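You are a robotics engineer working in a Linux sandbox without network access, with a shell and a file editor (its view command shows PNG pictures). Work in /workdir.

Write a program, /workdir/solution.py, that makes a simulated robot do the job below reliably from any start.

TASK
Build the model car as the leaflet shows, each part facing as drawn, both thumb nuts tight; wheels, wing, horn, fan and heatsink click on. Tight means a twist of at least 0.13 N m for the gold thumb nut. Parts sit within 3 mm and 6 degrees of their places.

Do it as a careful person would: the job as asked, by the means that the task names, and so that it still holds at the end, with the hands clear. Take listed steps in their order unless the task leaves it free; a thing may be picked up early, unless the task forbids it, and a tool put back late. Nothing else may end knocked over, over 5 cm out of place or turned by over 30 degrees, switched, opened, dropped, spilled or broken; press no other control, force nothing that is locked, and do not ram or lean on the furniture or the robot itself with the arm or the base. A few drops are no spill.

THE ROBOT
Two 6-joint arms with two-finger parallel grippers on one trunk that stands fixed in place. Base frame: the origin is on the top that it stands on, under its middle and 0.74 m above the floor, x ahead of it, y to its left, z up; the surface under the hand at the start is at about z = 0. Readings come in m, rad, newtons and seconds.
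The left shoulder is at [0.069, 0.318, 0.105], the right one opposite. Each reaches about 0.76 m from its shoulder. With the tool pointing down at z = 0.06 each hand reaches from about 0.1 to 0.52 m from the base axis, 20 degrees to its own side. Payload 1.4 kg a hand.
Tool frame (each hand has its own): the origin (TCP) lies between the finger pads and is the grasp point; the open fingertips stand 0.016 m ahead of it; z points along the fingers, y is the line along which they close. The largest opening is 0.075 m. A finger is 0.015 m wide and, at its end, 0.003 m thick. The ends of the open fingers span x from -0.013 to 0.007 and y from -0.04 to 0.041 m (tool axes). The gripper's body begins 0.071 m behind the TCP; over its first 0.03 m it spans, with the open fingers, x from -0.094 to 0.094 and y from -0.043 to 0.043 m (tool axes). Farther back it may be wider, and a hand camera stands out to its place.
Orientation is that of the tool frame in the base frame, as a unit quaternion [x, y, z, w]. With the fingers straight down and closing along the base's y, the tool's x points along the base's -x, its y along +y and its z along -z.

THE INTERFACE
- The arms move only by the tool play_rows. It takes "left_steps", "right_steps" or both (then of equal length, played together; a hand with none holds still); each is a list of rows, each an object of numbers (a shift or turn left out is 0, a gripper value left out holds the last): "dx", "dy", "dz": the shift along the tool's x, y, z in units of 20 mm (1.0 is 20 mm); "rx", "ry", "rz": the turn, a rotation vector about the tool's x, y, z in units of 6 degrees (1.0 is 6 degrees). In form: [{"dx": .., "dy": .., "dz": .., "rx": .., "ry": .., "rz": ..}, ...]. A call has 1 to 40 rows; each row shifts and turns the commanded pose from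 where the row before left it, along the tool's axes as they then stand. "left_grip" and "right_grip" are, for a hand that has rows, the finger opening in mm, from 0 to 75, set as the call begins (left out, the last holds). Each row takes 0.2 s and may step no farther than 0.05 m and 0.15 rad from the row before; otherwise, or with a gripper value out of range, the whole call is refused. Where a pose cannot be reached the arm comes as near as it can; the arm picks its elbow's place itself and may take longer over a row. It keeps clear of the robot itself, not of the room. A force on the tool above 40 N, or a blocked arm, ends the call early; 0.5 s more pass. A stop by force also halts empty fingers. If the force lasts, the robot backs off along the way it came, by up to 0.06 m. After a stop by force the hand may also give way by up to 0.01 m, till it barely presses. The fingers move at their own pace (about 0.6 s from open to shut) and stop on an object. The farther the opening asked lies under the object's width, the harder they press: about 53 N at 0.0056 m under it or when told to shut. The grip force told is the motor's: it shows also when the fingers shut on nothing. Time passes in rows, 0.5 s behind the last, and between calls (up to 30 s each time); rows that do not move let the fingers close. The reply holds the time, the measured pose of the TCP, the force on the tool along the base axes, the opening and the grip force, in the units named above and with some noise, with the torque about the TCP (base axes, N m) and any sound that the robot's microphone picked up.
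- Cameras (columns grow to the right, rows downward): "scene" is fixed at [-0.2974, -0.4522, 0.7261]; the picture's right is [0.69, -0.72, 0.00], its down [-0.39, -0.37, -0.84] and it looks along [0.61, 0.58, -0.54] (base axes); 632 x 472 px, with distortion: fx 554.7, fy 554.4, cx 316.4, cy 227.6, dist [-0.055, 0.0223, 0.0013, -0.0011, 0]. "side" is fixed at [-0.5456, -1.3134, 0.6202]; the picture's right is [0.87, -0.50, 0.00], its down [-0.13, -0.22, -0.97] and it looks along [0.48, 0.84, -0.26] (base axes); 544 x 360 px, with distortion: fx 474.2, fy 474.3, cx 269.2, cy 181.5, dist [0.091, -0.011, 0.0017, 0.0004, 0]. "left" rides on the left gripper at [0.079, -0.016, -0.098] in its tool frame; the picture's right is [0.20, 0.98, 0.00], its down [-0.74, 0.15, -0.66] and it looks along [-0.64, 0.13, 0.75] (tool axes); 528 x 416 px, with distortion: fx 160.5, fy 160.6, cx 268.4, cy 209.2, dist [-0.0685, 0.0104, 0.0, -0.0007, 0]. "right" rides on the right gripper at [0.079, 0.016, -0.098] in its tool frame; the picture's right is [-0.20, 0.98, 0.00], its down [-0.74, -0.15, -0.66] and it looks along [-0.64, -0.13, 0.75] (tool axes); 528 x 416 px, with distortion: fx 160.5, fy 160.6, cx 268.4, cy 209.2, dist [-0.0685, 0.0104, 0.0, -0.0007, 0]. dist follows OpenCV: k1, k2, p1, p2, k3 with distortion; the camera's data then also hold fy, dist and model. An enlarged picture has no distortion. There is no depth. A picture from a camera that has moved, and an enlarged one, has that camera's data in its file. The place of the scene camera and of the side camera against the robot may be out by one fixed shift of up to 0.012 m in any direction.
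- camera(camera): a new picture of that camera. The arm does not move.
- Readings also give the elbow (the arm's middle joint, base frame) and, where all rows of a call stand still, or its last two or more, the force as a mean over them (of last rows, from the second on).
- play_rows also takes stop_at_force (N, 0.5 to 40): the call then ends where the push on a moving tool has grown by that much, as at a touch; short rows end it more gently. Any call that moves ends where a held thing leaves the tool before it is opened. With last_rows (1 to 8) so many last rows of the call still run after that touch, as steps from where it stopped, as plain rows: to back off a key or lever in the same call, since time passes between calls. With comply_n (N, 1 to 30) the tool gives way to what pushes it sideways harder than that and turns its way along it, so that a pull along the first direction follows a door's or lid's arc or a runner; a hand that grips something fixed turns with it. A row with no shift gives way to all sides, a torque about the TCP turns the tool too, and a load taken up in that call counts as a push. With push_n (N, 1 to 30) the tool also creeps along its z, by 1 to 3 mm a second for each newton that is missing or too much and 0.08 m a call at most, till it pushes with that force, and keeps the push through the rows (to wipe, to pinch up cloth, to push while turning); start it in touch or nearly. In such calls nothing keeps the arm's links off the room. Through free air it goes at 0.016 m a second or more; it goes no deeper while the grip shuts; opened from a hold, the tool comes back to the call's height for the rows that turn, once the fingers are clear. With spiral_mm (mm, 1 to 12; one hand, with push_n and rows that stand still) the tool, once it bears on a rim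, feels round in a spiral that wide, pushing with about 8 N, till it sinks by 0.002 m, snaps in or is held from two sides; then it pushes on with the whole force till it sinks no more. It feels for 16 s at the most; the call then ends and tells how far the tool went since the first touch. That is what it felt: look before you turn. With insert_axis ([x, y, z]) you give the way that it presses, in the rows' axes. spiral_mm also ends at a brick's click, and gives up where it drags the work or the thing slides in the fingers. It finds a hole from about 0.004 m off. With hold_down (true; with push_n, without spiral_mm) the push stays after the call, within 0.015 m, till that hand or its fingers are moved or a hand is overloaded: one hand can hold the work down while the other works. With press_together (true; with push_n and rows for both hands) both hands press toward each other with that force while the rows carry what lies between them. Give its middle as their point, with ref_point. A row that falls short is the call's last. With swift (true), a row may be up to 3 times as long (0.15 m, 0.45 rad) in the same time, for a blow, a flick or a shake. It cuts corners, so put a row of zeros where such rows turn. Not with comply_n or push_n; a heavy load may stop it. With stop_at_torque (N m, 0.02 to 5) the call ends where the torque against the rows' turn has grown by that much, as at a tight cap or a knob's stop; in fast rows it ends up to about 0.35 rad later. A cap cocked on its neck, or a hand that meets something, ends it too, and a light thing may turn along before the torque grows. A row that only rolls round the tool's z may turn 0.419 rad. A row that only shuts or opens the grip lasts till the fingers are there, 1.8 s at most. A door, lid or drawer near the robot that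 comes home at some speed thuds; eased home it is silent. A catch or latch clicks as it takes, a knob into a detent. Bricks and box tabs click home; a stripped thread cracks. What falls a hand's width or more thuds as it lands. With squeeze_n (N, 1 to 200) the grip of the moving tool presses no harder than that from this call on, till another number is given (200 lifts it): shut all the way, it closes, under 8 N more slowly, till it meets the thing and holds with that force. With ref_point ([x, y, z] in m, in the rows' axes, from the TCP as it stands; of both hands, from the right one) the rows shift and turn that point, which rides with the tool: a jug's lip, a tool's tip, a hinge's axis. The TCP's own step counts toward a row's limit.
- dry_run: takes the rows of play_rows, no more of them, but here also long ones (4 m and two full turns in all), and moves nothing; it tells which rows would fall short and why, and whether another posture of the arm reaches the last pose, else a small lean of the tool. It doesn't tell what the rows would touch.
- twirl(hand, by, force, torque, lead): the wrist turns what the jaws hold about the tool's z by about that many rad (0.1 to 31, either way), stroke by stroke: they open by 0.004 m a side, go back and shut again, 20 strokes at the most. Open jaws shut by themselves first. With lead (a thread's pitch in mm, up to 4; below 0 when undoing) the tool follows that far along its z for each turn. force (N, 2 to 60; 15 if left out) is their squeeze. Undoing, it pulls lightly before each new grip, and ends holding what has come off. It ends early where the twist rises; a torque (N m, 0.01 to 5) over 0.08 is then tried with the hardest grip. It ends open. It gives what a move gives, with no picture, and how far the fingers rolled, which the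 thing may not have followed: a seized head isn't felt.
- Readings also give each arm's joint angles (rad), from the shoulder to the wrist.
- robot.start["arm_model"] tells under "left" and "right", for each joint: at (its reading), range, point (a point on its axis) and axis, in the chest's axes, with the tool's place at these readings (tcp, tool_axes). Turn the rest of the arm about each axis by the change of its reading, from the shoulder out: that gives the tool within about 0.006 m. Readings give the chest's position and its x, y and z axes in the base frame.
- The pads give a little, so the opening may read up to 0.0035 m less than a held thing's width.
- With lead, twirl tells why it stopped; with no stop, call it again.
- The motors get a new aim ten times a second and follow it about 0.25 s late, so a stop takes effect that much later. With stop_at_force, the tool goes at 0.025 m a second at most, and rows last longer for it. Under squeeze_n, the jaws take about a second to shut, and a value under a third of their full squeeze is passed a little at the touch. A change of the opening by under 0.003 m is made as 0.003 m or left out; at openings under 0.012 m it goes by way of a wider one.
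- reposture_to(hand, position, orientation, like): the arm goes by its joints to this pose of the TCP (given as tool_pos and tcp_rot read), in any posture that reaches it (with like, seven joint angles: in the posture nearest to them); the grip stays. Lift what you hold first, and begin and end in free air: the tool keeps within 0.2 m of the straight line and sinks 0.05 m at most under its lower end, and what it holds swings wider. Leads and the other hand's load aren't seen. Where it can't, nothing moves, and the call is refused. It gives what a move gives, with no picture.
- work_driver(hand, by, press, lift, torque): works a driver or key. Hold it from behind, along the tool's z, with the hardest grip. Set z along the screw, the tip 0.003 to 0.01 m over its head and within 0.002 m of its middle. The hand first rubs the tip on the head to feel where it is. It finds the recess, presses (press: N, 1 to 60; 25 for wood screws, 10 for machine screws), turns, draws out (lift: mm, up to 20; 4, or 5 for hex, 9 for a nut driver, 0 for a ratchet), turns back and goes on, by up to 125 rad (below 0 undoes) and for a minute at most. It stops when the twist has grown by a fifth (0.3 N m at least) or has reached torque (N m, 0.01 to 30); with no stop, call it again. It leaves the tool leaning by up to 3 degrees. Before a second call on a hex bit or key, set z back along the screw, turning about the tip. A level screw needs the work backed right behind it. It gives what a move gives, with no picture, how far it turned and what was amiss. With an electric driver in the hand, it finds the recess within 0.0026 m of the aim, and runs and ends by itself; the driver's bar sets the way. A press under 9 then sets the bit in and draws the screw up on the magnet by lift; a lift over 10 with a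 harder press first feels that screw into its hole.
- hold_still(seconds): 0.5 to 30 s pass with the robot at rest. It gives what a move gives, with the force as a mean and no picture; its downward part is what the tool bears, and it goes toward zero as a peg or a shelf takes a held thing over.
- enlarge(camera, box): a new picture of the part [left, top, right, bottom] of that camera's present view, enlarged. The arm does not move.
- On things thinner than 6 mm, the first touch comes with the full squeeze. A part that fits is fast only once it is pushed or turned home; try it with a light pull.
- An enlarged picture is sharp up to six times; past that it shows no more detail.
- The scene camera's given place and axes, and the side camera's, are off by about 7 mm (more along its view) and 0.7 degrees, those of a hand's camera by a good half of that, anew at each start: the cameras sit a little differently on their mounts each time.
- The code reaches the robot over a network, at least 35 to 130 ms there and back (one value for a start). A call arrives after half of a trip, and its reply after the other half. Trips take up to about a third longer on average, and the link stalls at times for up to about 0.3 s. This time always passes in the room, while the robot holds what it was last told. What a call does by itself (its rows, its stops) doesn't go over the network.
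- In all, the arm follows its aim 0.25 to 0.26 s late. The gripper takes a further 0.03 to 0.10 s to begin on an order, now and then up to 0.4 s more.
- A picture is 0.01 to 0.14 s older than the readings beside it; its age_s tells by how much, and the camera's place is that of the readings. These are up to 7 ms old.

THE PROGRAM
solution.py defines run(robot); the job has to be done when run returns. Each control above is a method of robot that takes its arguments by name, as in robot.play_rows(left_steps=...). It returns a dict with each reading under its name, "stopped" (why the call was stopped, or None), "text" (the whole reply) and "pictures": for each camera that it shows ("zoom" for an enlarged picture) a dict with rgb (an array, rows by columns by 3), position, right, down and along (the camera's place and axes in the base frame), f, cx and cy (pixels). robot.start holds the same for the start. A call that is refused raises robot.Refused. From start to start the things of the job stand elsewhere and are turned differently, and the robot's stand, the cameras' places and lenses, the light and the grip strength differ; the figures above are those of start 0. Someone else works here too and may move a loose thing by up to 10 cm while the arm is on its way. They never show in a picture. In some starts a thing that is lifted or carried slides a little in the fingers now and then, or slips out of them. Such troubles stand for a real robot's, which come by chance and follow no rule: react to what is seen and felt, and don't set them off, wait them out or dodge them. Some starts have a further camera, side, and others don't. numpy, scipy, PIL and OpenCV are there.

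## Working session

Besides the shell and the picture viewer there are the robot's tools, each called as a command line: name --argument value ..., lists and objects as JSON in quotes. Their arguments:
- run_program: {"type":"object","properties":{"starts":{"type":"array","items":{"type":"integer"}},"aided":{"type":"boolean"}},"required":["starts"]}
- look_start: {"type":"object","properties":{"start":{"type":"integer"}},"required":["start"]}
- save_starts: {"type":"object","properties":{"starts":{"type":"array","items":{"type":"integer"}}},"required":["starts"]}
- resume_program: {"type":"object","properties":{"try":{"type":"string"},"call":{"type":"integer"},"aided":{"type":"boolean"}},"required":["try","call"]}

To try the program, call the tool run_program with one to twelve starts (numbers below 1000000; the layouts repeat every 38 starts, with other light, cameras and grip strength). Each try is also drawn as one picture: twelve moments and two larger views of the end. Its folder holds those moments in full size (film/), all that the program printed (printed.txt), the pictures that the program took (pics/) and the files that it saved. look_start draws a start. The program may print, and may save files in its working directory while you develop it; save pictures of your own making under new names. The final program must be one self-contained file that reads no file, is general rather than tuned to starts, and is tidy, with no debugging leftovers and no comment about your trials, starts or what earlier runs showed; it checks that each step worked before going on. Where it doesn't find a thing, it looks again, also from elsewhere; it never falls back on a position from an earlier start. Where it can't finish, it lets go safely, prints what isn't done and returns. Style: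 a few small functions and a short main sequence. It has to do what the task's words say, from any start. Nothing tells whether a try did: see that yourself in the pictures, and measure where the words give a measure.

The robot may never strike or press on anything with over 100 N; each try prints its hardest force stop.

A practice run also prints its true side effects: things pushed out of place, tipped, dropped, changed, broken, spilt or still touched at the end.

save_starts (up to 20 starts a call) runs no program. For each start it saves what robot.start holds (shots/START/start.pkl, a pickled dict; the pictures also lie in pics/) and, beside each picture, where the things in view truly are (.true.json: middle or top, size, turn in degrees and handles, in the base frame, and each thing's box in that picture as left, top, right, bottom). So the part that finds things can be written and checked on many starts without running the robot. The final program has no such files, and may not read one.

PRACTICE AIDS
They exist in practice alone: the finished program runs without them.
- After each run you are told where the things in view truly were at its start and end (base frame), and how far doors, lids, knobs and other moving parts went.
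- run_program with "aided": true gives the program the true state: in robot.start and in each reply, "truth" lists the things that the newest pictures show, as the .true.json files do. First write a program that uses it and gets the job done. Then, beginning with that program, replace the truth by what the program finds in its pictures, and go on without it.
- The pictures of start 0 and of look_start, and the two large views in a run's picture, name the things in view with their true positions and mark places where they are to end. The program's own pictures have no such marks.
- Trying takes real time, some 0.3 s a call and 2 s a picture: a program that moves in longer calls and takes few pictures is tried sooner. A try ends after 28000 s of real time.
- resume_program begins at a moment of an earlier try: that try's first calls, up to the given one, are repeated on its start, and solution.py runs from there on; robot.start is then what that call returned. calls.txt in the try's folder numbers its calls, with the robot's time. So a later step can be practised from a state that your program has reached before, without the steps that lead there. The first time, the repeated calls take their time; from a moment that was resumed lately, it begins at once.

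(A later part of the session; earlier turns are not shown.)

run_program --starts '[266,276,281,282,283,289,295,297,299,301,302,303]'

```text
start 266: the program ran to its end; ended at 2119 s after 1679 calls; force stops 0; side effects: none; picture: runs/055_start266/film.png
truly, at the start (base frame, m): car motor middle [0.17, 0.039, 0.022], turned -103.0 degrees; steering servo middle [0.493, 0.254, 0.017], turned -130.0 degrees; yellow receiver middle [0.176, 0.287, 0.009], turned 139.0 degrees; green speed controller middle [0.3, 0.454, 0.012], turned -92.0 degrees; hardcase battery middle [0.259, 0.048, 0.012], turned -89.0 degrees; battery strap middle [0.245, 0.23, 0.012], turned -90.0 degrees; front bumper middle [0.075, 0.486, 0.008], turned 56.0 degrees; body post middle [0.475, 0.59, 0.04], turned -90.0 degrees; body post middle [0.475, 0.54, 0.04], turned -90.0 degrees; aerial tube middle [0.474, 0.487, 0.061], turned -90.0 degrees; motor heatsink middle [0.477, -0.203, 0.009], turned -142.0 degrees; steering horn middle [0.474, 0.4, 0.006], turned 89.0 degrees; cooling fan middle [0.543, 0.563, 0.006], turned 17.0 degrees; gold thumb nut middle [0.123, 0.357, 0.007], turned -25.0 degrees; gold thumb nut middle [0.409, 0.444, 0.007], turned -63.0 degrees; rear wing middle [0.339, -0.066, 0.011], turned 3.0 degrees
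truly, at the end (base frame, m): car motor middle [0.384, 0.104, 0.055], turned -90.0 degrees; steering servo middle [0.421, 0.298, 0.05], turned -90.0 degrees; yellow receiver middle [0.422, 0.244, 0.042], turned 90.0 degrees; green speed controller middle [0.421, 0.187, 0.045], turned 90.0 degrees; hardcase battery middle [0.362, 0.222, 0.045], turned -90.0 degrees; battery strap middle [0.362, 0.223, 0.059], turned -90.0 degrees; front bumper middle [0.391, 0.394, 0.041], turned -90.0 degrees; body post middle [0.36, 0.39, 0.068], turned -105.0 degrees; body post middle [0.42, 0.39, 0.068], turned -105.0 degrees; aerial tube middle [0.436, 0.148, 0.089], turned -125.0 degrees; motor heatsink middle [0.392, 0.104, 0.08], turned -91.0 degrees; steering horn middle [0.413, 0.307, 0.067], turned -89.0 degrees; cooling fan middle [0.421, 0.187, 0.059], turned 0.0 degrees; gold thumb nut middle [0.362, 0.164, 0.068], turned 145.0 degrees; gold thumb nut middle [0.362, 0.282, 0.068], turned -112.0 degrees; rear wing middle [0.39, 0.037, 0.107], turned -91.0 degrees

start 276: the program ran to its end; ended at 3956 s after 2867 calls; force stops 0; side effects: none; picture: runs/055_start276/film.png
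truly, at the start (base frame, m): car motor middle [0.14, 0.04, 0.022], turned 103.0 degrees; steering servo middle [0.255, 0.61, 0.017], turned 108.0 degrees; yellow receiver middle [0.583, 0.83, 0.009], turned 66.0 degrees; green speed controller middle [0.436, 0.877, 0.012], turned 24.0 degrees; hardcase battery middle [0.287, 0.275, 0.012], turned -31.0 degrees; battery strap middle [0.245, 0.43, 0.012], turned -90.0 degrees; front bumper middle [0.431, 0.584, 0.008], turned -167.0 degrees; body post middle [0.475, 0.79, 0.04], turned -90.0 degrees; body post middle [0.475, 0.74, 0.04], turned -90.0 degrees; aerial tube middle [0.474, 0.687, 0.061], turned -90.0 degrees; motor heatsink middle [0.181, 0.239, 0.009], turned 168.0 degrees; steering horn middle [0.151, 0.57, 0.006], turned -151.0 degrees; cooling fan middle [0.372, 0.794, 0.006], turned 140.0 degrees; gold thumb nut middle [0.539, 0.729, 0.007], turned -25.0 degrees; gold thumb nut middle [0.189, 0.382, 0.007], turned -109.0 degrees; rear wing middle [0.267, 0.081, 0.011], turned 138.0 degrees
truly, at the end (base frame, m): car motor middle [0.385, 0.304, 0.055], turned -90.0 degrees; steering servo middle [0.421, 0.498, 0.05], turned -90.0 degrees; yellow receiver middle [0.422, 0.443, 0.042], turned 90.0 degrees; green speed controller middle [0.421, 0.387, 0.045], turned -90.0 degrees; hardcase battery middle [0.362, 0.423, 0.045], turned 90.0 degrees; battery strap middle [0.362, 0.423, 0.059], turned -90.0 degrees; front bumper middle [0.39, 0.594, 0.041], turned -90.0 degrees; body post middle [0.36, 0.59, 0.068], turned -67.0 degrees; body post middle [0.42, 0.59, 0.068], turned -40.0 degrees; aerial tube middle [0.437, 0.348, 0.089], turned -139.0 degrees; motor heatsink middle [0.393, 0.304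, 0.08], turned -90.0 degrees; steering horn middle [0.413, 0.507, 0.067], turned -89.0 degrees; cooling fan middle [0.421, 0.387, 0.059], turned -91.0 degrees; gold thumb nut middle [0.362, 0.482, 0.068], turned 38.0 degrees; gold thumb nut middle [0.362, 0.364, 0.068], turned 40.0 degrees; rear wing middle [0.391, 0.237, 0.108], turned -90.0 degrees

start 281: the program ran to its end; ended at 3708 s after 2932 calls; force stops 0; side effects: none; picture: runs/055_start281/film.png
truly, at the start (base frame, m): car motor middle [0.61, -0.233, 0.022], turned -15.0 degrees; steering servo middle [0.278, -0.21, 0.017], turned -55.0 degrees; yellow receiver middle [0.38, 0.284, 0.009], turned 137.0 degrees; green speed controller middle [0.3, 0.481, 0.012], turned 167.0 degrees; hardcase battery middle [0.156, -0.001, 0.012], turned 176.0 degrees; battery strap middle [0.245, 0.03, 0.012], turned -90.0 degrees; front bumper middle [0.561, 0.398, 0.008], turned 29.0 degrees; body post middle [0.475, 0.39, 0.04], turned -90.0 degrees; body post middle [0.475, 0.34, 0.04], turned -90.0 degrees; aerial tube middle [0.474, 0.287, 0.061], turned -90.0 degrees; motor heatsink middle [0.281, -0.104, 0.009], turned -128.0 degrees; steering horn middle [0.269, 0.314, 0.006], turned -140.0 degrees; cooling fan middle [0.345, 0.363, 0.006], turned -119.0 degrees; gold thumb nut middle [0.19, 0.252, 0.007], turned -67.0 degrees; gold thumb nut middle [0.373, 0.22, 0.007], turned 8.0 degrees; rear wing middle [0.349, -0.344, 0.011], turned -174.0 degrees
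truly, at the end (base frame, m): car motor middle [0.385, -0.096, 0.055], turned -90.0 degrees; steering servo middle [0.421, 0.098, 0.05], turned -89.0 degrees; yellow receiver middle [0.421, 0.044, 0.042], turned 91.0 degrees; green speed controller middle [0.421, -0.011, 0.045], turned 90.0 degrees; hardcase battery middle [0.362, 0.022, 0.045], turned 90.0 degrees; battery strap middle [0.361, 0.023, 0.059], turned -90.0 degrees; front bumper middle [0.389, 0.195, 0.041], turned -89.0 degrees; body post middle [0.359, 0.19, 0.068], turned -120.0 degrees; body post middle [0.419, 0.19, 0.068], turned -105.0 degrees; aerial tube middle [0.436, -0.052, 0.089], turned -136.0 degrees; motor heatsink middle [0.393, -0.096, 0.08], turned -90.0 degrees; steering horn middle [0.412, 0.108, 0.067], turned -90.0 degrees; cooling fan middle [0.421, -0.011, 0.059], turned -90.0 degrees; gold thumb nut middle [0.362, -0.036, 0.068], turned 59.0 degrees; rear wing middle [0.391, -0.162, 0.107], turned -89.0 degrees; car wheel middle [0.312, 0.141, 0.054], turned -90.0 degrees

start 282: the program ran to its end; ended at 2484 s after 2204 calls; force stops 0; side effects: none; picture: runs/055_start282/film.png
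truly, at the start (base frame, m): car motor middle [0.116, -0.129, 0.022], turned -81.0 degrees; steering servo middle [0.347, 0.423, 0.017], turned -49.0 degrees; yellow receiver middle [0.243, 0.322, 0.009], turned -161.0 degrees; green speed controller middle [0.536, 0.573, 0.012], turned -65.0 degrees; hardcase battery middle [0.188, -0.003, 0.012], turned 26.0 degrees; battery strap middle [0.245, 0.13, 0.012], turned -90.0 degrees; front bumper middle [0.262, 0.536, 0.008], turned -173.0 degrees; body post middle [0.475, 0.49, 0.04], turned -90.0 degrees; body post middle [0.475, 0.44, 0.04], turned -90.0 degrees; motor heatsink middle [0.403, -0.295, 0.009], turned 123.0 degrees; steering horn middle [0.304, 0.032, 0.006], turned 115.0 degrees; cooling fan middle [0.179, 0.167, 0.006], turned -179.0 degrees; gold thumb nut middle [0.192, 0.273, 0.007], turned -136.0 degrees; gold thumb nut middle [0.293, 0.189, 0.007], turned 167.0 degrees; rear wing middle [0.256, -0.189, 0.011], turned -8.0 degrees; car wheel middle [0.44, -0.161, 0.034], turned -90.0 degrees
truly, at the end (base frame, m): car motor middle [0.385, 0.007, 0.055], turned -90.0 degrees; steering servo middle [0.421, 0.2, 0.05], turned -90.0 degrees; yellow receiver middle [0.421, 0.146, 0.042], turned -90.0 degrees; green speed controller middle [0.421, 0.091, 0.045], turned -90.0 degrees; hardcase battery middle [0.362, 0.125, 0.045], turned 90.0 degrees; battery strap middle [0.362, 0.125, 0.059], turned -90.0 degrees; front bumper middle [0.389, 0.297, 0.041], turned -89.0 degrees; body post middle [0.359, 0.292, 0.068], turned -119.0 degrees; body post middle [0.42, 0.292, 0.068], turned -98.0 degrees; aerial tube middle [0.435, 0.048, 0.089], turned -139.0 degrees; motor heatsink middle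 [0.394, 0.007, 0.08], turned 90.0 degrees; steering horn middle [0.413, 0.21, 0.067], turned -90.0 degrees; cooling fan middle [0.421, 0.091, 0.059], turned 180.0 degrees; gold thumb nut middle [0.362, 0.184, 0.068], turned 71.0 degrees; gold thumb nut middle [0.363, 0.066, 0.068], turned 157.0 degrees; rear wing middle [0.391, -0.06, 0.107], turned -90.0 degrees

start 283: the program ran to its end; ended at 2080 s after 1732 calls; force stops 0; side effects: none; picture: runs/055_start283/film.png
truly, at the start (base frame, m): car motor middle [0.115, 0.07, 0.022], turned 44.0 degrees; steering servo middle [0.585, 0.698, 0.017], turned -92.0 degrees; yellow receiver middle [0.243, 0.721, 0.009], turned -92.0 degrees; green speed controller middle [0.167, 0.507, 0.012], turned -71.0 degrees; hardcase battery middle [0.227, -0.073, 0.012], turned 143.0 degrees; battery strap middle [0.245, 0.28, 0.012], turned -90.0 degrees; front bumper middle [0.397, 0.69, 0.008], turned -21.0 degrees; body post middle [0.475, 0.64, 0.04], turned -90.0 degrees; body post middle [0.475, 0.59, 0.04], turned -90.0 degrees; aerial tube middle [0.474, 0.537, 0.061], turned -90.0 degrees; motor heatsink middle [0.586, -0.11, 0.009], turned -6.0 degrees; steering horn middle [0.292, 0.518, 0.006], turned 17.0 degrees; cooling fan middle [0.286, 0.38, 0.006], turned -89.0 degrees; gold thumb nut middle [0.225, 0.542, 0.007], turned -10.0 degrees; gold thumb nut middle [0.226, 0.427, 0.007], turned -76.0 degrees; rear wing middle [0.371, -0.075, 0.011], turned 4.0 degrees
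truly, at the end (base frame, m): car motor middle [0.385, 0.154, 0.055], turned -90.0 degrees; steering servo middle [0.421, 0.348, 0.05], turned -90.0 degrees; yellow receiver middle [0.421, 0.294, 0.042], turned 90.0 degrees; green speed controller middle [0.421, 0.238, 0.045], turned -90.0 degrees; hardcase battery middle [0.362, 0.273, 0.045], turned 90.0 degrees; battery strap middle [0.362, 0.273, 0.059], turned 90.0 degrees; front bumper middle [0.39, 0.445, 0.041], turned -90.0 degrees; body post middle [0.36, 0.44, 0.068], turned -106.0 degrees; body post middle [0.42, 0.44, 0.068], turned -103.0 degrees; aerial tube middle [0.437, 0.198, 0.089], turned -131.0 degrees; motor heatsink middle [0.393, 0.154, 0.08], turned 90.0 degrees; steering horn middle [0.413, 0.359, 0.067], turned -90.0 degrees; cooling fan middle [0.421, 0.238, 0.059], turned 90.0 degrees; gold thumb nut middle [0.362, 0.332, 0.068], turned -36.0 degrees; gold thumb nut middle [0.363, 0.214, 0.068], turned -76.0 degrees; rear wing middle [0.391, 0.087, 0.107], turned -90.0 degrees

start 289: the program ran to its end; ended at 2172 s after 1685 calls; force stops 0; side effects: none; picture: runs/055_start289/film.png
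truly, at the start (base frame, m): car motor middle [0.163, -0.239, 0.022], turned -109.0 degrees; steering servo middle [0.107, 0.155, 0.017], turned 12.0 degrees; yellow receiver middle [0.367, 0.379, 0.009], turned -156.0 degrees; green speed controller middle [0.596, 0.338, 0.012], turned 159.0 degrees; hardcase battery middle [0.172, -0.121, 0.012], turned -116.0 degrees; battery strap middle [0.245, 0.03, 0.012], turned -90.0 degrees; front bumper middle [0.181, 0.333, 0.008], turned 44.0 degrees; body post middle [0.475, 0.34, 0.04], turned -90.0 degrees; aerial tube middle [0.474, 0.287, 0.061], turned -90.0 degrees; motor heatsink middle [0.551, -0.409, 0.009], turned -138.0 degrees; steering horn middle [0.3, 0.04, 0.006], turned -87.0 degrees; cooling fan middle [0.223, 0.436, 0.006], turned -120.0 degrees; gold thumb nut middle [0.154, -0.026, 0.007], turned -139.0 degrees; gold thumb nut middle [0.163, 0.187, 0.007], turned -14.0 degrees; rear wing middle [0.262, -0.352, 0.011], turned 74.0 degrees; car wheel middle [0.44, -0.261, 0.034], turned -90.0 degrees
truly, at the end (base frame, m): car motor middle [0.385, -0.095, 0.055], turned -90.0 degrees; steering servo middle [0.42, 0.099, 0.05], turned -90.0 degrees; yellow receiver middle [0.421, 0.045, 0.042], turned -90.0 degrees; green speed controller middle [0.422, -0.011, 0.045], turned 90.0 degrees; hardcase battery middle [0.363, 0.024, 0.045], turned -90.0 degrees; battery strap middle [0.361, 0.023, 0.059], turned -89.0 degrees; front bumper middle [0.389, 0.195, 0.041], turned -89.0 degrees; body post middle [0.359, 0.19, 0.068], turned -119.0 degrees; body post middle [0.419, 0.191, 0.068], turned -105.0 degrees; aerial tube middle [0.437, -0.051, 0.089], turned -138.0 degrees; motor heatsink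 middle [0.393, -0.095, 0.08], turned -90.0 degrees; steering horn middle [0.412, 0.108, 0.067], turned -89.0 degrees; cooling fan middle [0.422, -0.011, 0.059], turned -180.0 degrees; gold thumb nut middle [0.362, 0.082, 0.068], turned -164.0 degrees; gold thumb nut middle [0.362, -0.036, 0.068], turned 127.0 degrees; rear wing middle [0.392, -0.162, 0.107], turned -89.0 degrees

start 295: the program ran to its end; ended at 2483 s after 1880 calls; force stops 0; side effects: none; picture: runs/055_start295/film.png
truly, at the start (base frame, m): car motor middle [0.256, 0.073, 0.022], turned 89.0 degrees; steering servo middle [0.589, 0.524, 0.017], turned 123.0 degrees; yellow receiver middle [0.272, 0.338, 0.009], turned -143.0 degrees; green speed controller middle [0.398, 0.399, 0.012], turned 154.0 degrees; hardcase battery middle [0.367, 0.034, 0.012], turned 11.0 degrees; battery strap middle [0.245, 0.23, 0.012], turned -90.0 degrees; front bumper middle [0.516, 0.687, 0.008], turned 83.0 degrees; body post middle [0.475, 0.59, 0.04], turned -90.0 degrees; body post middle [0.475, 0.54, 0.04], turned -90.0 degrees; aerial tube middle [0.474, 0.487, 0.061], turned -90.0 degrees; motor heatsink middle [0.115, -0.07, 0.009], turned -48.0 degrees; steering horn middle [0.259, 0.43, 0.006], turned -89.0 degrees; cooling fan middle [0.139, 0.575, 0.006], turned 43.0 degrees; gold thumb nut middle [0.533, 0.59, 0.007], turned 133.0 degrees; gold thumb nut middle [0.286, 0.508, 0.007], turned 32.0 degrees; rear wing middle [0.434, -0.245, 0.011], turned 87.0 degrees
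truly, at the end (base frame, m): car motor middle [0.384, 0.104, 0.055], turned -90.0 degrees; steering servo middle [0.421, 0.298, 0.05], turned -90.0 degrees; yellow receiver middle [0.421, 0.244, 0.042], turned 91.0 degrees; green speed controller middle [0.421, 0.188, 0.045], turned 90.0 degrees; hardcase battery middle [0.362, 0.222, 0.045], turned -90.0 degrees; battery strap middle [0.362, 0.222, 0.059], turned -90.0 degrees; front bumper middle [0.39, 0.394, 0.041], turned -90.0 degrees; body post middle [0.36, 0.39, 0.068], turned -105.0 degrees; body post middle [0.42, 0.39, 0.068], turned -104.0 degrees; aerial tube middle [0.438, 0.146, 0.089], turned -130.0 degrees; motor heatsink middle [0.392, 0.104, 0.08], turned -90.0 degrees; steering horn middle [0.413, 0.308, 0.067], turned -90.0 degrees; cooling fan middle [0.421, 0.188, 0.059], turned 90.0 degrees; gold thumb nut middle [0.362, 0.282, 0.068], turned -91.0 degrees; gold thumb nut middle [0.362, 0.164, 0.068], turned -140.0 degrees; rear wing middle [0.391, 0.037, 0.107], turned -90.0 degrees

start 297: the program ran to its end; ended at 3116 s after 2490 calls; force stops 0; side effects: none; picture: runs/055_start297/film.png
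truly, at the start (base frame, m): car motor middle [0.214, -0.386, 0.022], turned -2.0 degrees; steering servo middle [0.174, -0.039, 0.017], turned -149.0 degrees; yellow receiver middle [0.586, 0.312, 0.009], turned 113.0 degrees; green speed controller middle [0.182, 0.227, 0.012], turned 163.0 degrees; hardcase battery middle [0.168, -0.184, 0.012], turned 3.0 degrees; battery strap middle [0.245, -0.07, 0.012], turned -90.0 degrees; front bumper middle [0.322, 0.115, 0.008], turned 177.0 degrees; body post middle [0.475, 0.29, 0.04], turned -90.0 degrees; body post middle [0.475, 0.24, 0.04], turned -90.0 degrees; aerial tube middle [0.474, 0.187, 0.061], turned -90.0 degrees; motor heatsink middle [0.176, -0.309, 0.009], turned -66.0 degrees; steering horn middle [0.304, -0.202, 0.006], turned -118.0 degrees; cooling fan middle [0.179, 0.078, 0.006], turned -42.0 degrees; gold thumb nut middle [0.229, 0.358, 0.007], turned -25.0 degrees; rear wing middle [0.321, -0.372, 0.011], turned 143.0 degrees; car wheel middle [0.44, -0.361, 0.034], turned -90.0 degrees
truly, at the end (base frame, m): car motor middle [0.384, -0.194, 0.055], turned -90.0 degrees; steering servo middle [0.421, -0.001, 0.05], turned -90.0 degrees; yellow receiver middle [0.422, -0.055, 0.042], turned 90.0 degrees; green speed controller middle [0.422, -0.111, 0.045], turned 90.0 degrees; hardcase battery middle [0.362, -0.076, 0.045], turned 90.0 degrees; battery strap middle [0.362, -0.076, 0.059], turned -90.0 degrees; front bumper middle [0.391, 0.096, 0.041], turned -90.0 degrees; body post middle [0.36, 0.092, 0.068], turned -120.0 degrees; body post middle [0.42, 0.092, 0.068], turned -105.0 degrees; aerial tube middle [0.527, 0.224, 0.006], turned -61.0 degrees; motor heatsink middle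 [0.392, -0.194, 0.08], turned -89.0 degrees; steering horn middle [0.413, 0.009, 0.067], turned -90.0 degrees; cooling fan middle [0.422, -0.111, 0.059], turned -89.0 degrees; gold thumb nut middle [0.362, -0.016, 0.068], turned -53.0 degrees; gold thumb nut middle [0.362, -0.134, 0.068], turned -140.0 degrees; rear wing middle [0.391, -0.261, 0.107], turned -89.0 degrees

start 299: the program ran to its end; ended at 2803 s after 2291 calls; force stops 0; side effects: none; picture: runs/055_start299/film.png
truly, at the start (base frame, m): car motor middle [0.076, -0.127, 0.022], turned 34.0 degrees; steering servo middle [0.173, 0.188, 0.017], turned 48.0 degrees; yellow receiver middle [-0.01, 0.126, 0.009], turned 134.0 degrees; green speed controller middle [0.215, 0.397, 0.012], turned 33.0 degrees; hardcase battery middle [0.106, -0.015, 0.012], turned 61.0 degrees; battery strap middle [0.195, -0.02, 0.012], turned -90.0 degrees; front bumper middle [0.514, 0.304, 0.008], turned 160.0 degrees; body post middle [0.425, 0.34, 0.04], turned -90.0 degrees; body post middle [0.425, 0.29, 0.04], turned -90.0 degrees; aerial tube middle [0.424, 0.237, 0.061], turned -90.0 degrees; motor heatsink middle [0.317, -0.157, 0.009], turned -89.0 degrees; steering horn middle [0.309, 0.211, 0.006], turned -106.0 degrees; cooling fan middle [0.054, 0.15, 0.006], turned -99.0 degrees; gold thumb nut middle [0.195, 0.327, 0.007], turned 90.0 degrees; rear wing middle [0.241, -0.444, 0.011], turned -132.0 degrees; car wheel middle [0.39, -0.311, 0.034], turned -90.0 degrees
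truly, at the end (base frame, m): car motor middle [0.335, -0.142, 0.055], turned -90.0 degrees; steering servo middle [0.372, 0.052, 0.05], turned -90.0 degrees; yellow receiver middle [0.372, -0.003, 0.042], turned -90.0 degrees; green speed controller middle [0.372, -0.058, 0.045], turned -90.0 degrees; hardcase battery middle [0.312, -0.023, 0.045], turned 90.0 degrees; battery strap middle [0.312, -0.023, 0.059], turned -90.0 degrees; front bumper middle [0.341, 0.148, 0.041], turned -90.0 degrees; body post middle [0.311, 0.144, 0.068], turned -122.0 degrees; body post middle [0.371, 0.144, 0.068], turned -121.0 degrees; aerial tube middle [0.388, -0.101, 0.089], turned -121.0 degrees; motor heatsink middle [0.343, -0.142, 0.08], turned 90.0 degrees; steering horn middle [0.364, 0.062, 0.067], turned -89.0 degrees; cooling fan middle [0.372, -0.058, 0.059], turned -179.0 degrees; gold thumb nut middle [0.313, 0.036, 0.068], turned 81.0 degrees; gold thumb nut middle [0.313, -0.082, 0.068], turned 166.0 degrees; rear wing middle [0.341, -0.209, 0.107], turned -90.0 degrees

start 301: the program ran to its end; ended at 2274 s after 1817 calls; force stops 0; side effects: none; picture: runs/055_start301/film.png
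truly, at the start (base frame, m): car motor middle [0.302, -0.286, 0.022], turned -119.0 degrees; steering servo middle [0.33, 0.38, 0.017], turned 117.0 degrees; yellow receiver middle [0.321, 0.554, 0.009], turned -55.0 degrees; green speed controller middle [0.492, 0.583, 0.012], turned 61.0 degrees; hardcase battery middle [0.192, 0.237, 0.012], turned -180.0 degrees; battery strap middle [0.245, 0.13, 0.012], turned -90.0 degrees; front bumper middle [0.11, 0.492, 0.008], turned -177.0 degrees; body post middle [0.475, 0.49, 0.04], turned -90.0 degrees; body post middle [0.475, 0.44, 0.04], turned -90.0 degrees; aerial tube middle [0.474, 0.387, 0.061], turned -90.0 degrees; motor heatsink middle [0.288, -0.133, 0.009], turned 95.0 degrees; cooling fan middle [0.543, 0.428, 0.006], turned 50.0 degrees; gold thumb nut middle [0.301, 0.278, 0.007], turned -154.0 degrees; gold thumb nut middle [0.353, 0.246, 0.007], turned 142.0 degrees; rear wing middle [0.175, 0.098, 0.011], turned -8.0 degrees; car wheel middle [0.44, -0.161, 0.034], turned -90.0 degrees
truly, at the end (base frame, m): car motor middle [0.385, 0.004, 0.055], turned -90.0 degrees; steering servo middle [0.422, 0.198, 0.05], turned -90.0 degrees; yellow receiver middle [0.421, 0.144, 0.042], turned -90.0 degrees; green speed controller middle [0.421, 0.088, 0.045], turned -90.0 degrees; hardcase battery middle [0.363, 0.123, 0.045], turned 90.0 degrees; battery strap middle [0.362, 0.123, 0.059], turned -90.0 degrees; front bumper middle [0.39, 0.294, 0.041], turned -90.0 degrees; body post middle [0.36, 0.29, 0.068], turned -119.0 degrees; body post middle [0.42, 0.29, 0.068], turned -105.0 degrees; aerial tube middle [0.437, 0.048, 0.089], turned -137.0 degrees; motor heatsink middle [0.393, 0.004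, 0.08], turned 90.0 degrees; steering horn middle [0.414, 0.208, 0.067], turned -90.0 degrees; cooling fan middle [0.421, 0.088, 0.059], turned 0.0 degrees; gold thumb nut middle [0.363, 0.064, 0.068], turned 138.0 degrees; gold thumb nut middle [0.362, 0.182, 0.068], turned -132.0 degrees; rear wing middle [0.391, -0.063, 0.107], turned -90.0 degrees

start 302: the program ran to its end; ended at 2417 s after 2004 calls; force stops 0; side effects: none; picture: runs/055_start302/film.png
truly, at the start (base frame, m): car motor middle [0.323, -0.274, 0.022], turned 156.0 degrees; steering servo middle [0.464, 0.479, 0.017], turned 172.0 degrees; yellow receiver middle [0.32, 0.152, 0.009], turned -23.0 degrees; green speed controller middle [0.254, 0.197, 0.012], turned 80.0 degrees; hardcase battery middle [0.14, -0.051, 0.012], turned 90.0 degrees; battery strap middle [0.245, 0.03, 0.012], turned -90.0 degrees; front bumper middle [0.333, 0.324, 0.008], turned -175.0 degrees; body post middle [0.475, 0.34, 0.04], turned -90.0 degrees; aerial tube middle [0.474, 0.287, 0.061], turned -90.0 degrees; motor heatsink middle [0.358, -0.139, 0.009], turned 134.0 degrees; steering horn middle [0.232, 0.277, 0.006], turned -33.0 degrees; cooling fan middle [0.095, 0.183, 0.006], turned -58.0 degrees; gold thumb nut middle [0.207, 0.432, 0.007], turned 8.0 degrees; gold thumb nut middle [0.493, 0.176, 0.007], turned 2.0 degrees; rear wing middle [0.603, -0.339, 0.011], turned -3.0 degrees; car wheel middle [0.44, -0.261, 0.034], turned -90.0 degrees
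truly, at the end (base frame, m): car motor middle [0.385, -0.094, 0.055], turned -90.0 degrees; steering servo middle [0.42, 0.099, 0.05], turned -90.0 degrees; yellow receiver middle [0.421, 0.045, 0.042], turned -89.0 degrees; green speed controller middle [0.421, -0.011, 0.045], turned 91.0 degrees; hardcase battery middle [0.362, 0.025, 0.045], turned 91.0 degrees; battery strap middle [0.361, 0.024, 0.059], turned -90.0 degrees; front bumper middle [0.389, 0.196, 0.041], turned -89.0 degrees; body post middle [0.359, 0.191, 0.068], turned -118.0 degrees; body post middle [0.419, 0.192, 0.068], turned -104.0 degrees; aerial tube middle [0.438, -0.048, 0.089], turned -136.0 degrees; motor heatsink middle [0.393, -0.094, 0.08], turned 90.0 degrees; steering horn middle [0.412, 0.109, 0.067], turned -89.0 degrees; cooling fan middle [0.421, -0.011, 0.059], turned -179.0 degrees; gold thumb nut middle [0.362, -0.035, 0.068], turned 176.0 degrees; gold thumb nut middle [0.362, 0.083, 0.068], turned 159.0 degrees; rear wing middle [0.391, -0.161, 0.107], turned -89.0 degrees

start 303: the program ran to its end; ended at 2293 s after 1767 calls; force stops 0; side effects: none; picture: runs/055_start303/film.png
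truly, at the start (base frame, m): car motor middle [0.228, -0.216, 0.022], turned 132.0 degrees; steering servo middle [0.261, 0.302, 0.017], turned -69.0 degrees; yellow receiver middle [0.197, 0.266, 0.009], turned 6.0 degrees; green speed controller middle [0.279, 0.141, 0.012], turned -130.0 degrees; hardcase battery middle [0.193, -0.096, 0.012], turned -18.0 degrees; battery strap middle [0.245, 0.03, 0.012], turned -90.0 degrees; front bumper middle [0.373, 0.279, 0.008], turned 25.0 degrees; body post middle [0.475, 0.34, 0.04], turned -90.0 degrees; aerial tube middle [0.474, 0.287, 0.061], turned -90.0 degrees; motor heatsink middle [0.502, -0.396, 0.009], turned -30.0 degrees; steering horn middle [0.487, 0.172, 0.006], turned -174.0 degrees; cooling fan middle [0.25, 0.386, 0.006], turned -121.0 degrees; gold thumb nut middle [0.467, 0.065, 0.007], turned -128.0 degrees; rear wing middle [0.327, -0.39, 0.011], turned 174.0 degrees; car wheel middle [0.44, -0.261, 0.034], turned -90.0 degrees; car wheel middle [0.52, -0.261, 0.034], turned -90.0 degrees
truly, at the end (base frame, m): car motor middle [0.385, -0.096, 0.055], turned -90.0 degrees; steering servo middle [0.42, 0.099, 0.05], turned -90.0 degrees; yellow receiver middle [0.421, 0.044, 0.042], turned 90.0 degrees; green speed controller middle [0.422, -0.011, 0.045], turned -89.0 degrees; hardcase battery middle [0.362, 0.023, 0.045], turned -89.0 degrees; battery strap middle [0.362, 0.024, 0.059], turned -90.0 degrees; front bumper middle [0.388, 0.195, 0.041], turned -89.0 degrees; body post middle [0.359, 0.19, 0.068], turned -119.0 degrees; body post middle [0.419, 0.191, 0.068], turned -106.0 degrees; aerial tube middle [0.439, -0.051, 0.089], turned -136.0 degrees; motor heatsink middle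 [0.393, -0.096, 0.08], turned -90.0 degrees; steering horn middle [0.412, 0.109, 0.067], turned -89.0 degrees; cooling fan middle [0.422, -0.011, 0.059], turned -179.0 degrees; gold thumb nut middle [0.362, -0.036, 0.068], turned -143.0 degrees; gold thumb nut middle [0.362, 0.082, 0.068], turned -15.0 degrees; rear wing middle [0.391, -0.162, 0.107], turned -89.0 degrees
```

```bash
cd /workdir; for d in runs/055_*; do echo "$d $(grep -c FITTED $d/log.txt) $(grep -h '^.*END ' $d/log.txt | tail -1 | cut -c1-80)"; grep -h "TROUBLE\|GIVEUP\|CRASH" $d/log.txt | cut -c1-140 | head -14; done
```

```text
runs/055_start266 20 [1679 t2118 c247] END 20 bad 0 []
[602 t738 c153] TROUBLE the heatsink hasn't gone home 
runs/055_start276 19 [2867 t3955 c573] END 20 bad 1 []
[391 t692 c200] TROUBLE the hands can't get at the receiver 
[773 t1241 c287] TROUBLE the receiver has slipped out of the fingers 
[845 t1344 c295] TROUBLE the left arm can't reach that far 
[1800 t2742 c434] TROUBLE the wing hasn't gone home 
[1905 t2879 c458] TROUBLE the wing hasn't gone home 
[2008 t3018 c485] TROUBLE the wing hasn't gone home 
[2105 t3150 c509] TROUBLE the wing hasn't gone home 
[2206 t3284 c533] TROUBLE the wing hasn't gone home 
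[2206 t3284 c533] GIVEUP wing
[2418 t3468 c541] TROUBLE the body post doesn't enter its seat
[2418 t3468 c541] TROUBLE the body post has slid too far in the fingers
runs/055_start281 17 [2932 t3708 c603] END 18 bad 2 ['wheel']
[171 t242 c65] TROUBLE the servo is not where it was 
[244 t322 c72] TROUBLE the fingers missed the receiver 
[274 t397 c115] TROUBLE the fingers missed the receiver 
[493 t652 c167] TROUBLE the fingers missed the fan 
[519 t689 c178] TROUBLE the fingers missed the fan 
[540 t710 c181] TROUBLE the fingers missed the fan 
[591 t764 c186] TROUBLE the fingers missed the fan 
[624 t838 c225] TROUBLE the fingers missed the fan 
[730 t988 c265] TROUBLE the fingers missed the horn 
[760 t1052 c297] TROUBLE the fingers missed the horn 
[793 t1130 c323] TROUBLE the fingers missed the horn 
[920 t1292 c369] TROUBLE the bumper is not where it was 
[1036 t1420 c390] TROUBLE the fingers missed the strap 
[1108 t1494 c398] TROUBLE the fingers missed the thumb nut 
runs/055_start282 19 [2204 t2483 c278] END 20 bad 1 []
[497 t557 c117] TROUBLE the heatsink hasn't gone home 
[561 t624 c130] TROUBLE the heatsink hasn't gone home 
[618 t675 c137] TROUBLE the heatsink hasn't gone home 
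[677 t728 c142] TROUBLE the heatsink hasn't gone home 
[737 t780 c149] TROUBLE the heatsink hasn't gone home 
[797 t834 c154] TROUBLE the heatsink hasn't gone home 
[840 t873 c159] TROUBLE the heatsink hasn't gone home 
[900 t925 c164] TROUBLE the heatsink hasn't gone home 
[987 t1017 c173] TROUBLE the heatsink hasn't gone home 
[1036 t1060 c176] GIVEUP heatsink
[2053 t2306 c263] TROUBLE the wheel doesn't enter its seat
runs/055_start283 20 [1732 t2079 c255] END 20 bad 0 []
[388 t481 c125] TROUBLE the motor is not where it was 
runs/055_start289 20 [1685 t2171 c217] END 20 bad 0 []
[1594 t2066 c211] TROUBLE the wheel hasn't gone home 
runs/055_start295 20 [1880 t2482 c346] END 20 bad 0 []
[147 t201 c65] TROUBLE the horn is not where it was 
[236 t335 c92] TROUBLE the speed controller doesn't lie as it seemed to 
[294 t414 c105] TROUBLE the bumper doesn't lie as it seemed to 
[451 t639 c165] TROUBLE the hands can't get at the bumper 
[1673 t2255 c332] TROUBLE the wheel doesn't lie as it seemed to 
runs/055_start297 19 [2490 t3115 c410] END 20 bad 1 []
[533 t692 c168] TROUBLE the fan hasn't gone home 
[1432 t1855 c253] TROUBLE the aerial has slid too far in the fingers
[1432 t1855 c253] TROUBLE the aerial has slid too far in the fingers
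[1461 t1889 c255] TROUBLE the fingers missed the aerial 
[1752 t2272 c306] TROUBLE the aerial is nowhere to be seen 
[2038 t2654 c361] TROUBLE the aerial is nowhere to be seen 
[2038 t2654 c361] GIVEUP aerial
runs/055_start299 19 [2291 t2802 c455] END 20 bad 1 []
[564 t726 c167] TROUBLE the hands can't get at the fan 
[580 t763 c191] TROUBLE something is in the way of the left hand 
[599 t784 c198] TROUBLE the fingers missed the fan 
[617 t788 c235] TROUBLE the hands can't get at the fan 
[631 t849 c285] TROUBLE the hands can't get at the fan 
[842 t1100 c306] TROUBLE the bumper is not where it was 
[1934 t2389 c396] TROUBLE the wheel doesn't enter its seat
[2096 t2527 c403] TROUBLE the wheel has slipped out of the fingers 
[2218 t2680 c432] TROUBLE the hands can't get at the wheel 
[2289 t2788 c455] TROUBLE the hands can't get at the wheel 
[2289 t2788 c455] GIVEUP wheel
runs/055_start301 20 [1817 t2273 c308] END 20 bad 0 []
runs/055_start302 20 [2004 t2416 c281] END 20 bad 0 []
[231 t293 c77] TROUBLE something is in the way of the right hand 
[1918 t2330 c274] TROUBLE the wheel hasn't gone home 
runs/055_start303 20 [1767 t2292 c267] END 20 bad 0 []
[475 t644 c129] TROUBLE the fan hasn't gone home 
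[912 t1255 c181] TROUBLE something is in the way of the left hand 
[925 t1267 c183] TROUBLE something is in the way of the left hand 
[938 t1278 c184] TROUBLE something is in the way of the left hand 
[952 t1290 c186] TROUBLE something is in the way of the left hand 
[967 t1303 c188] TROUBLE something is in the way of the left hand 
[982 t1315 c189] TROUBLE something is in the way of the left hand 
[996 t1327 c190] TROUBLE something is in the way of the left hand 
[1009 t1339 c192] TROUBLE something is in the way of the left hand 
```

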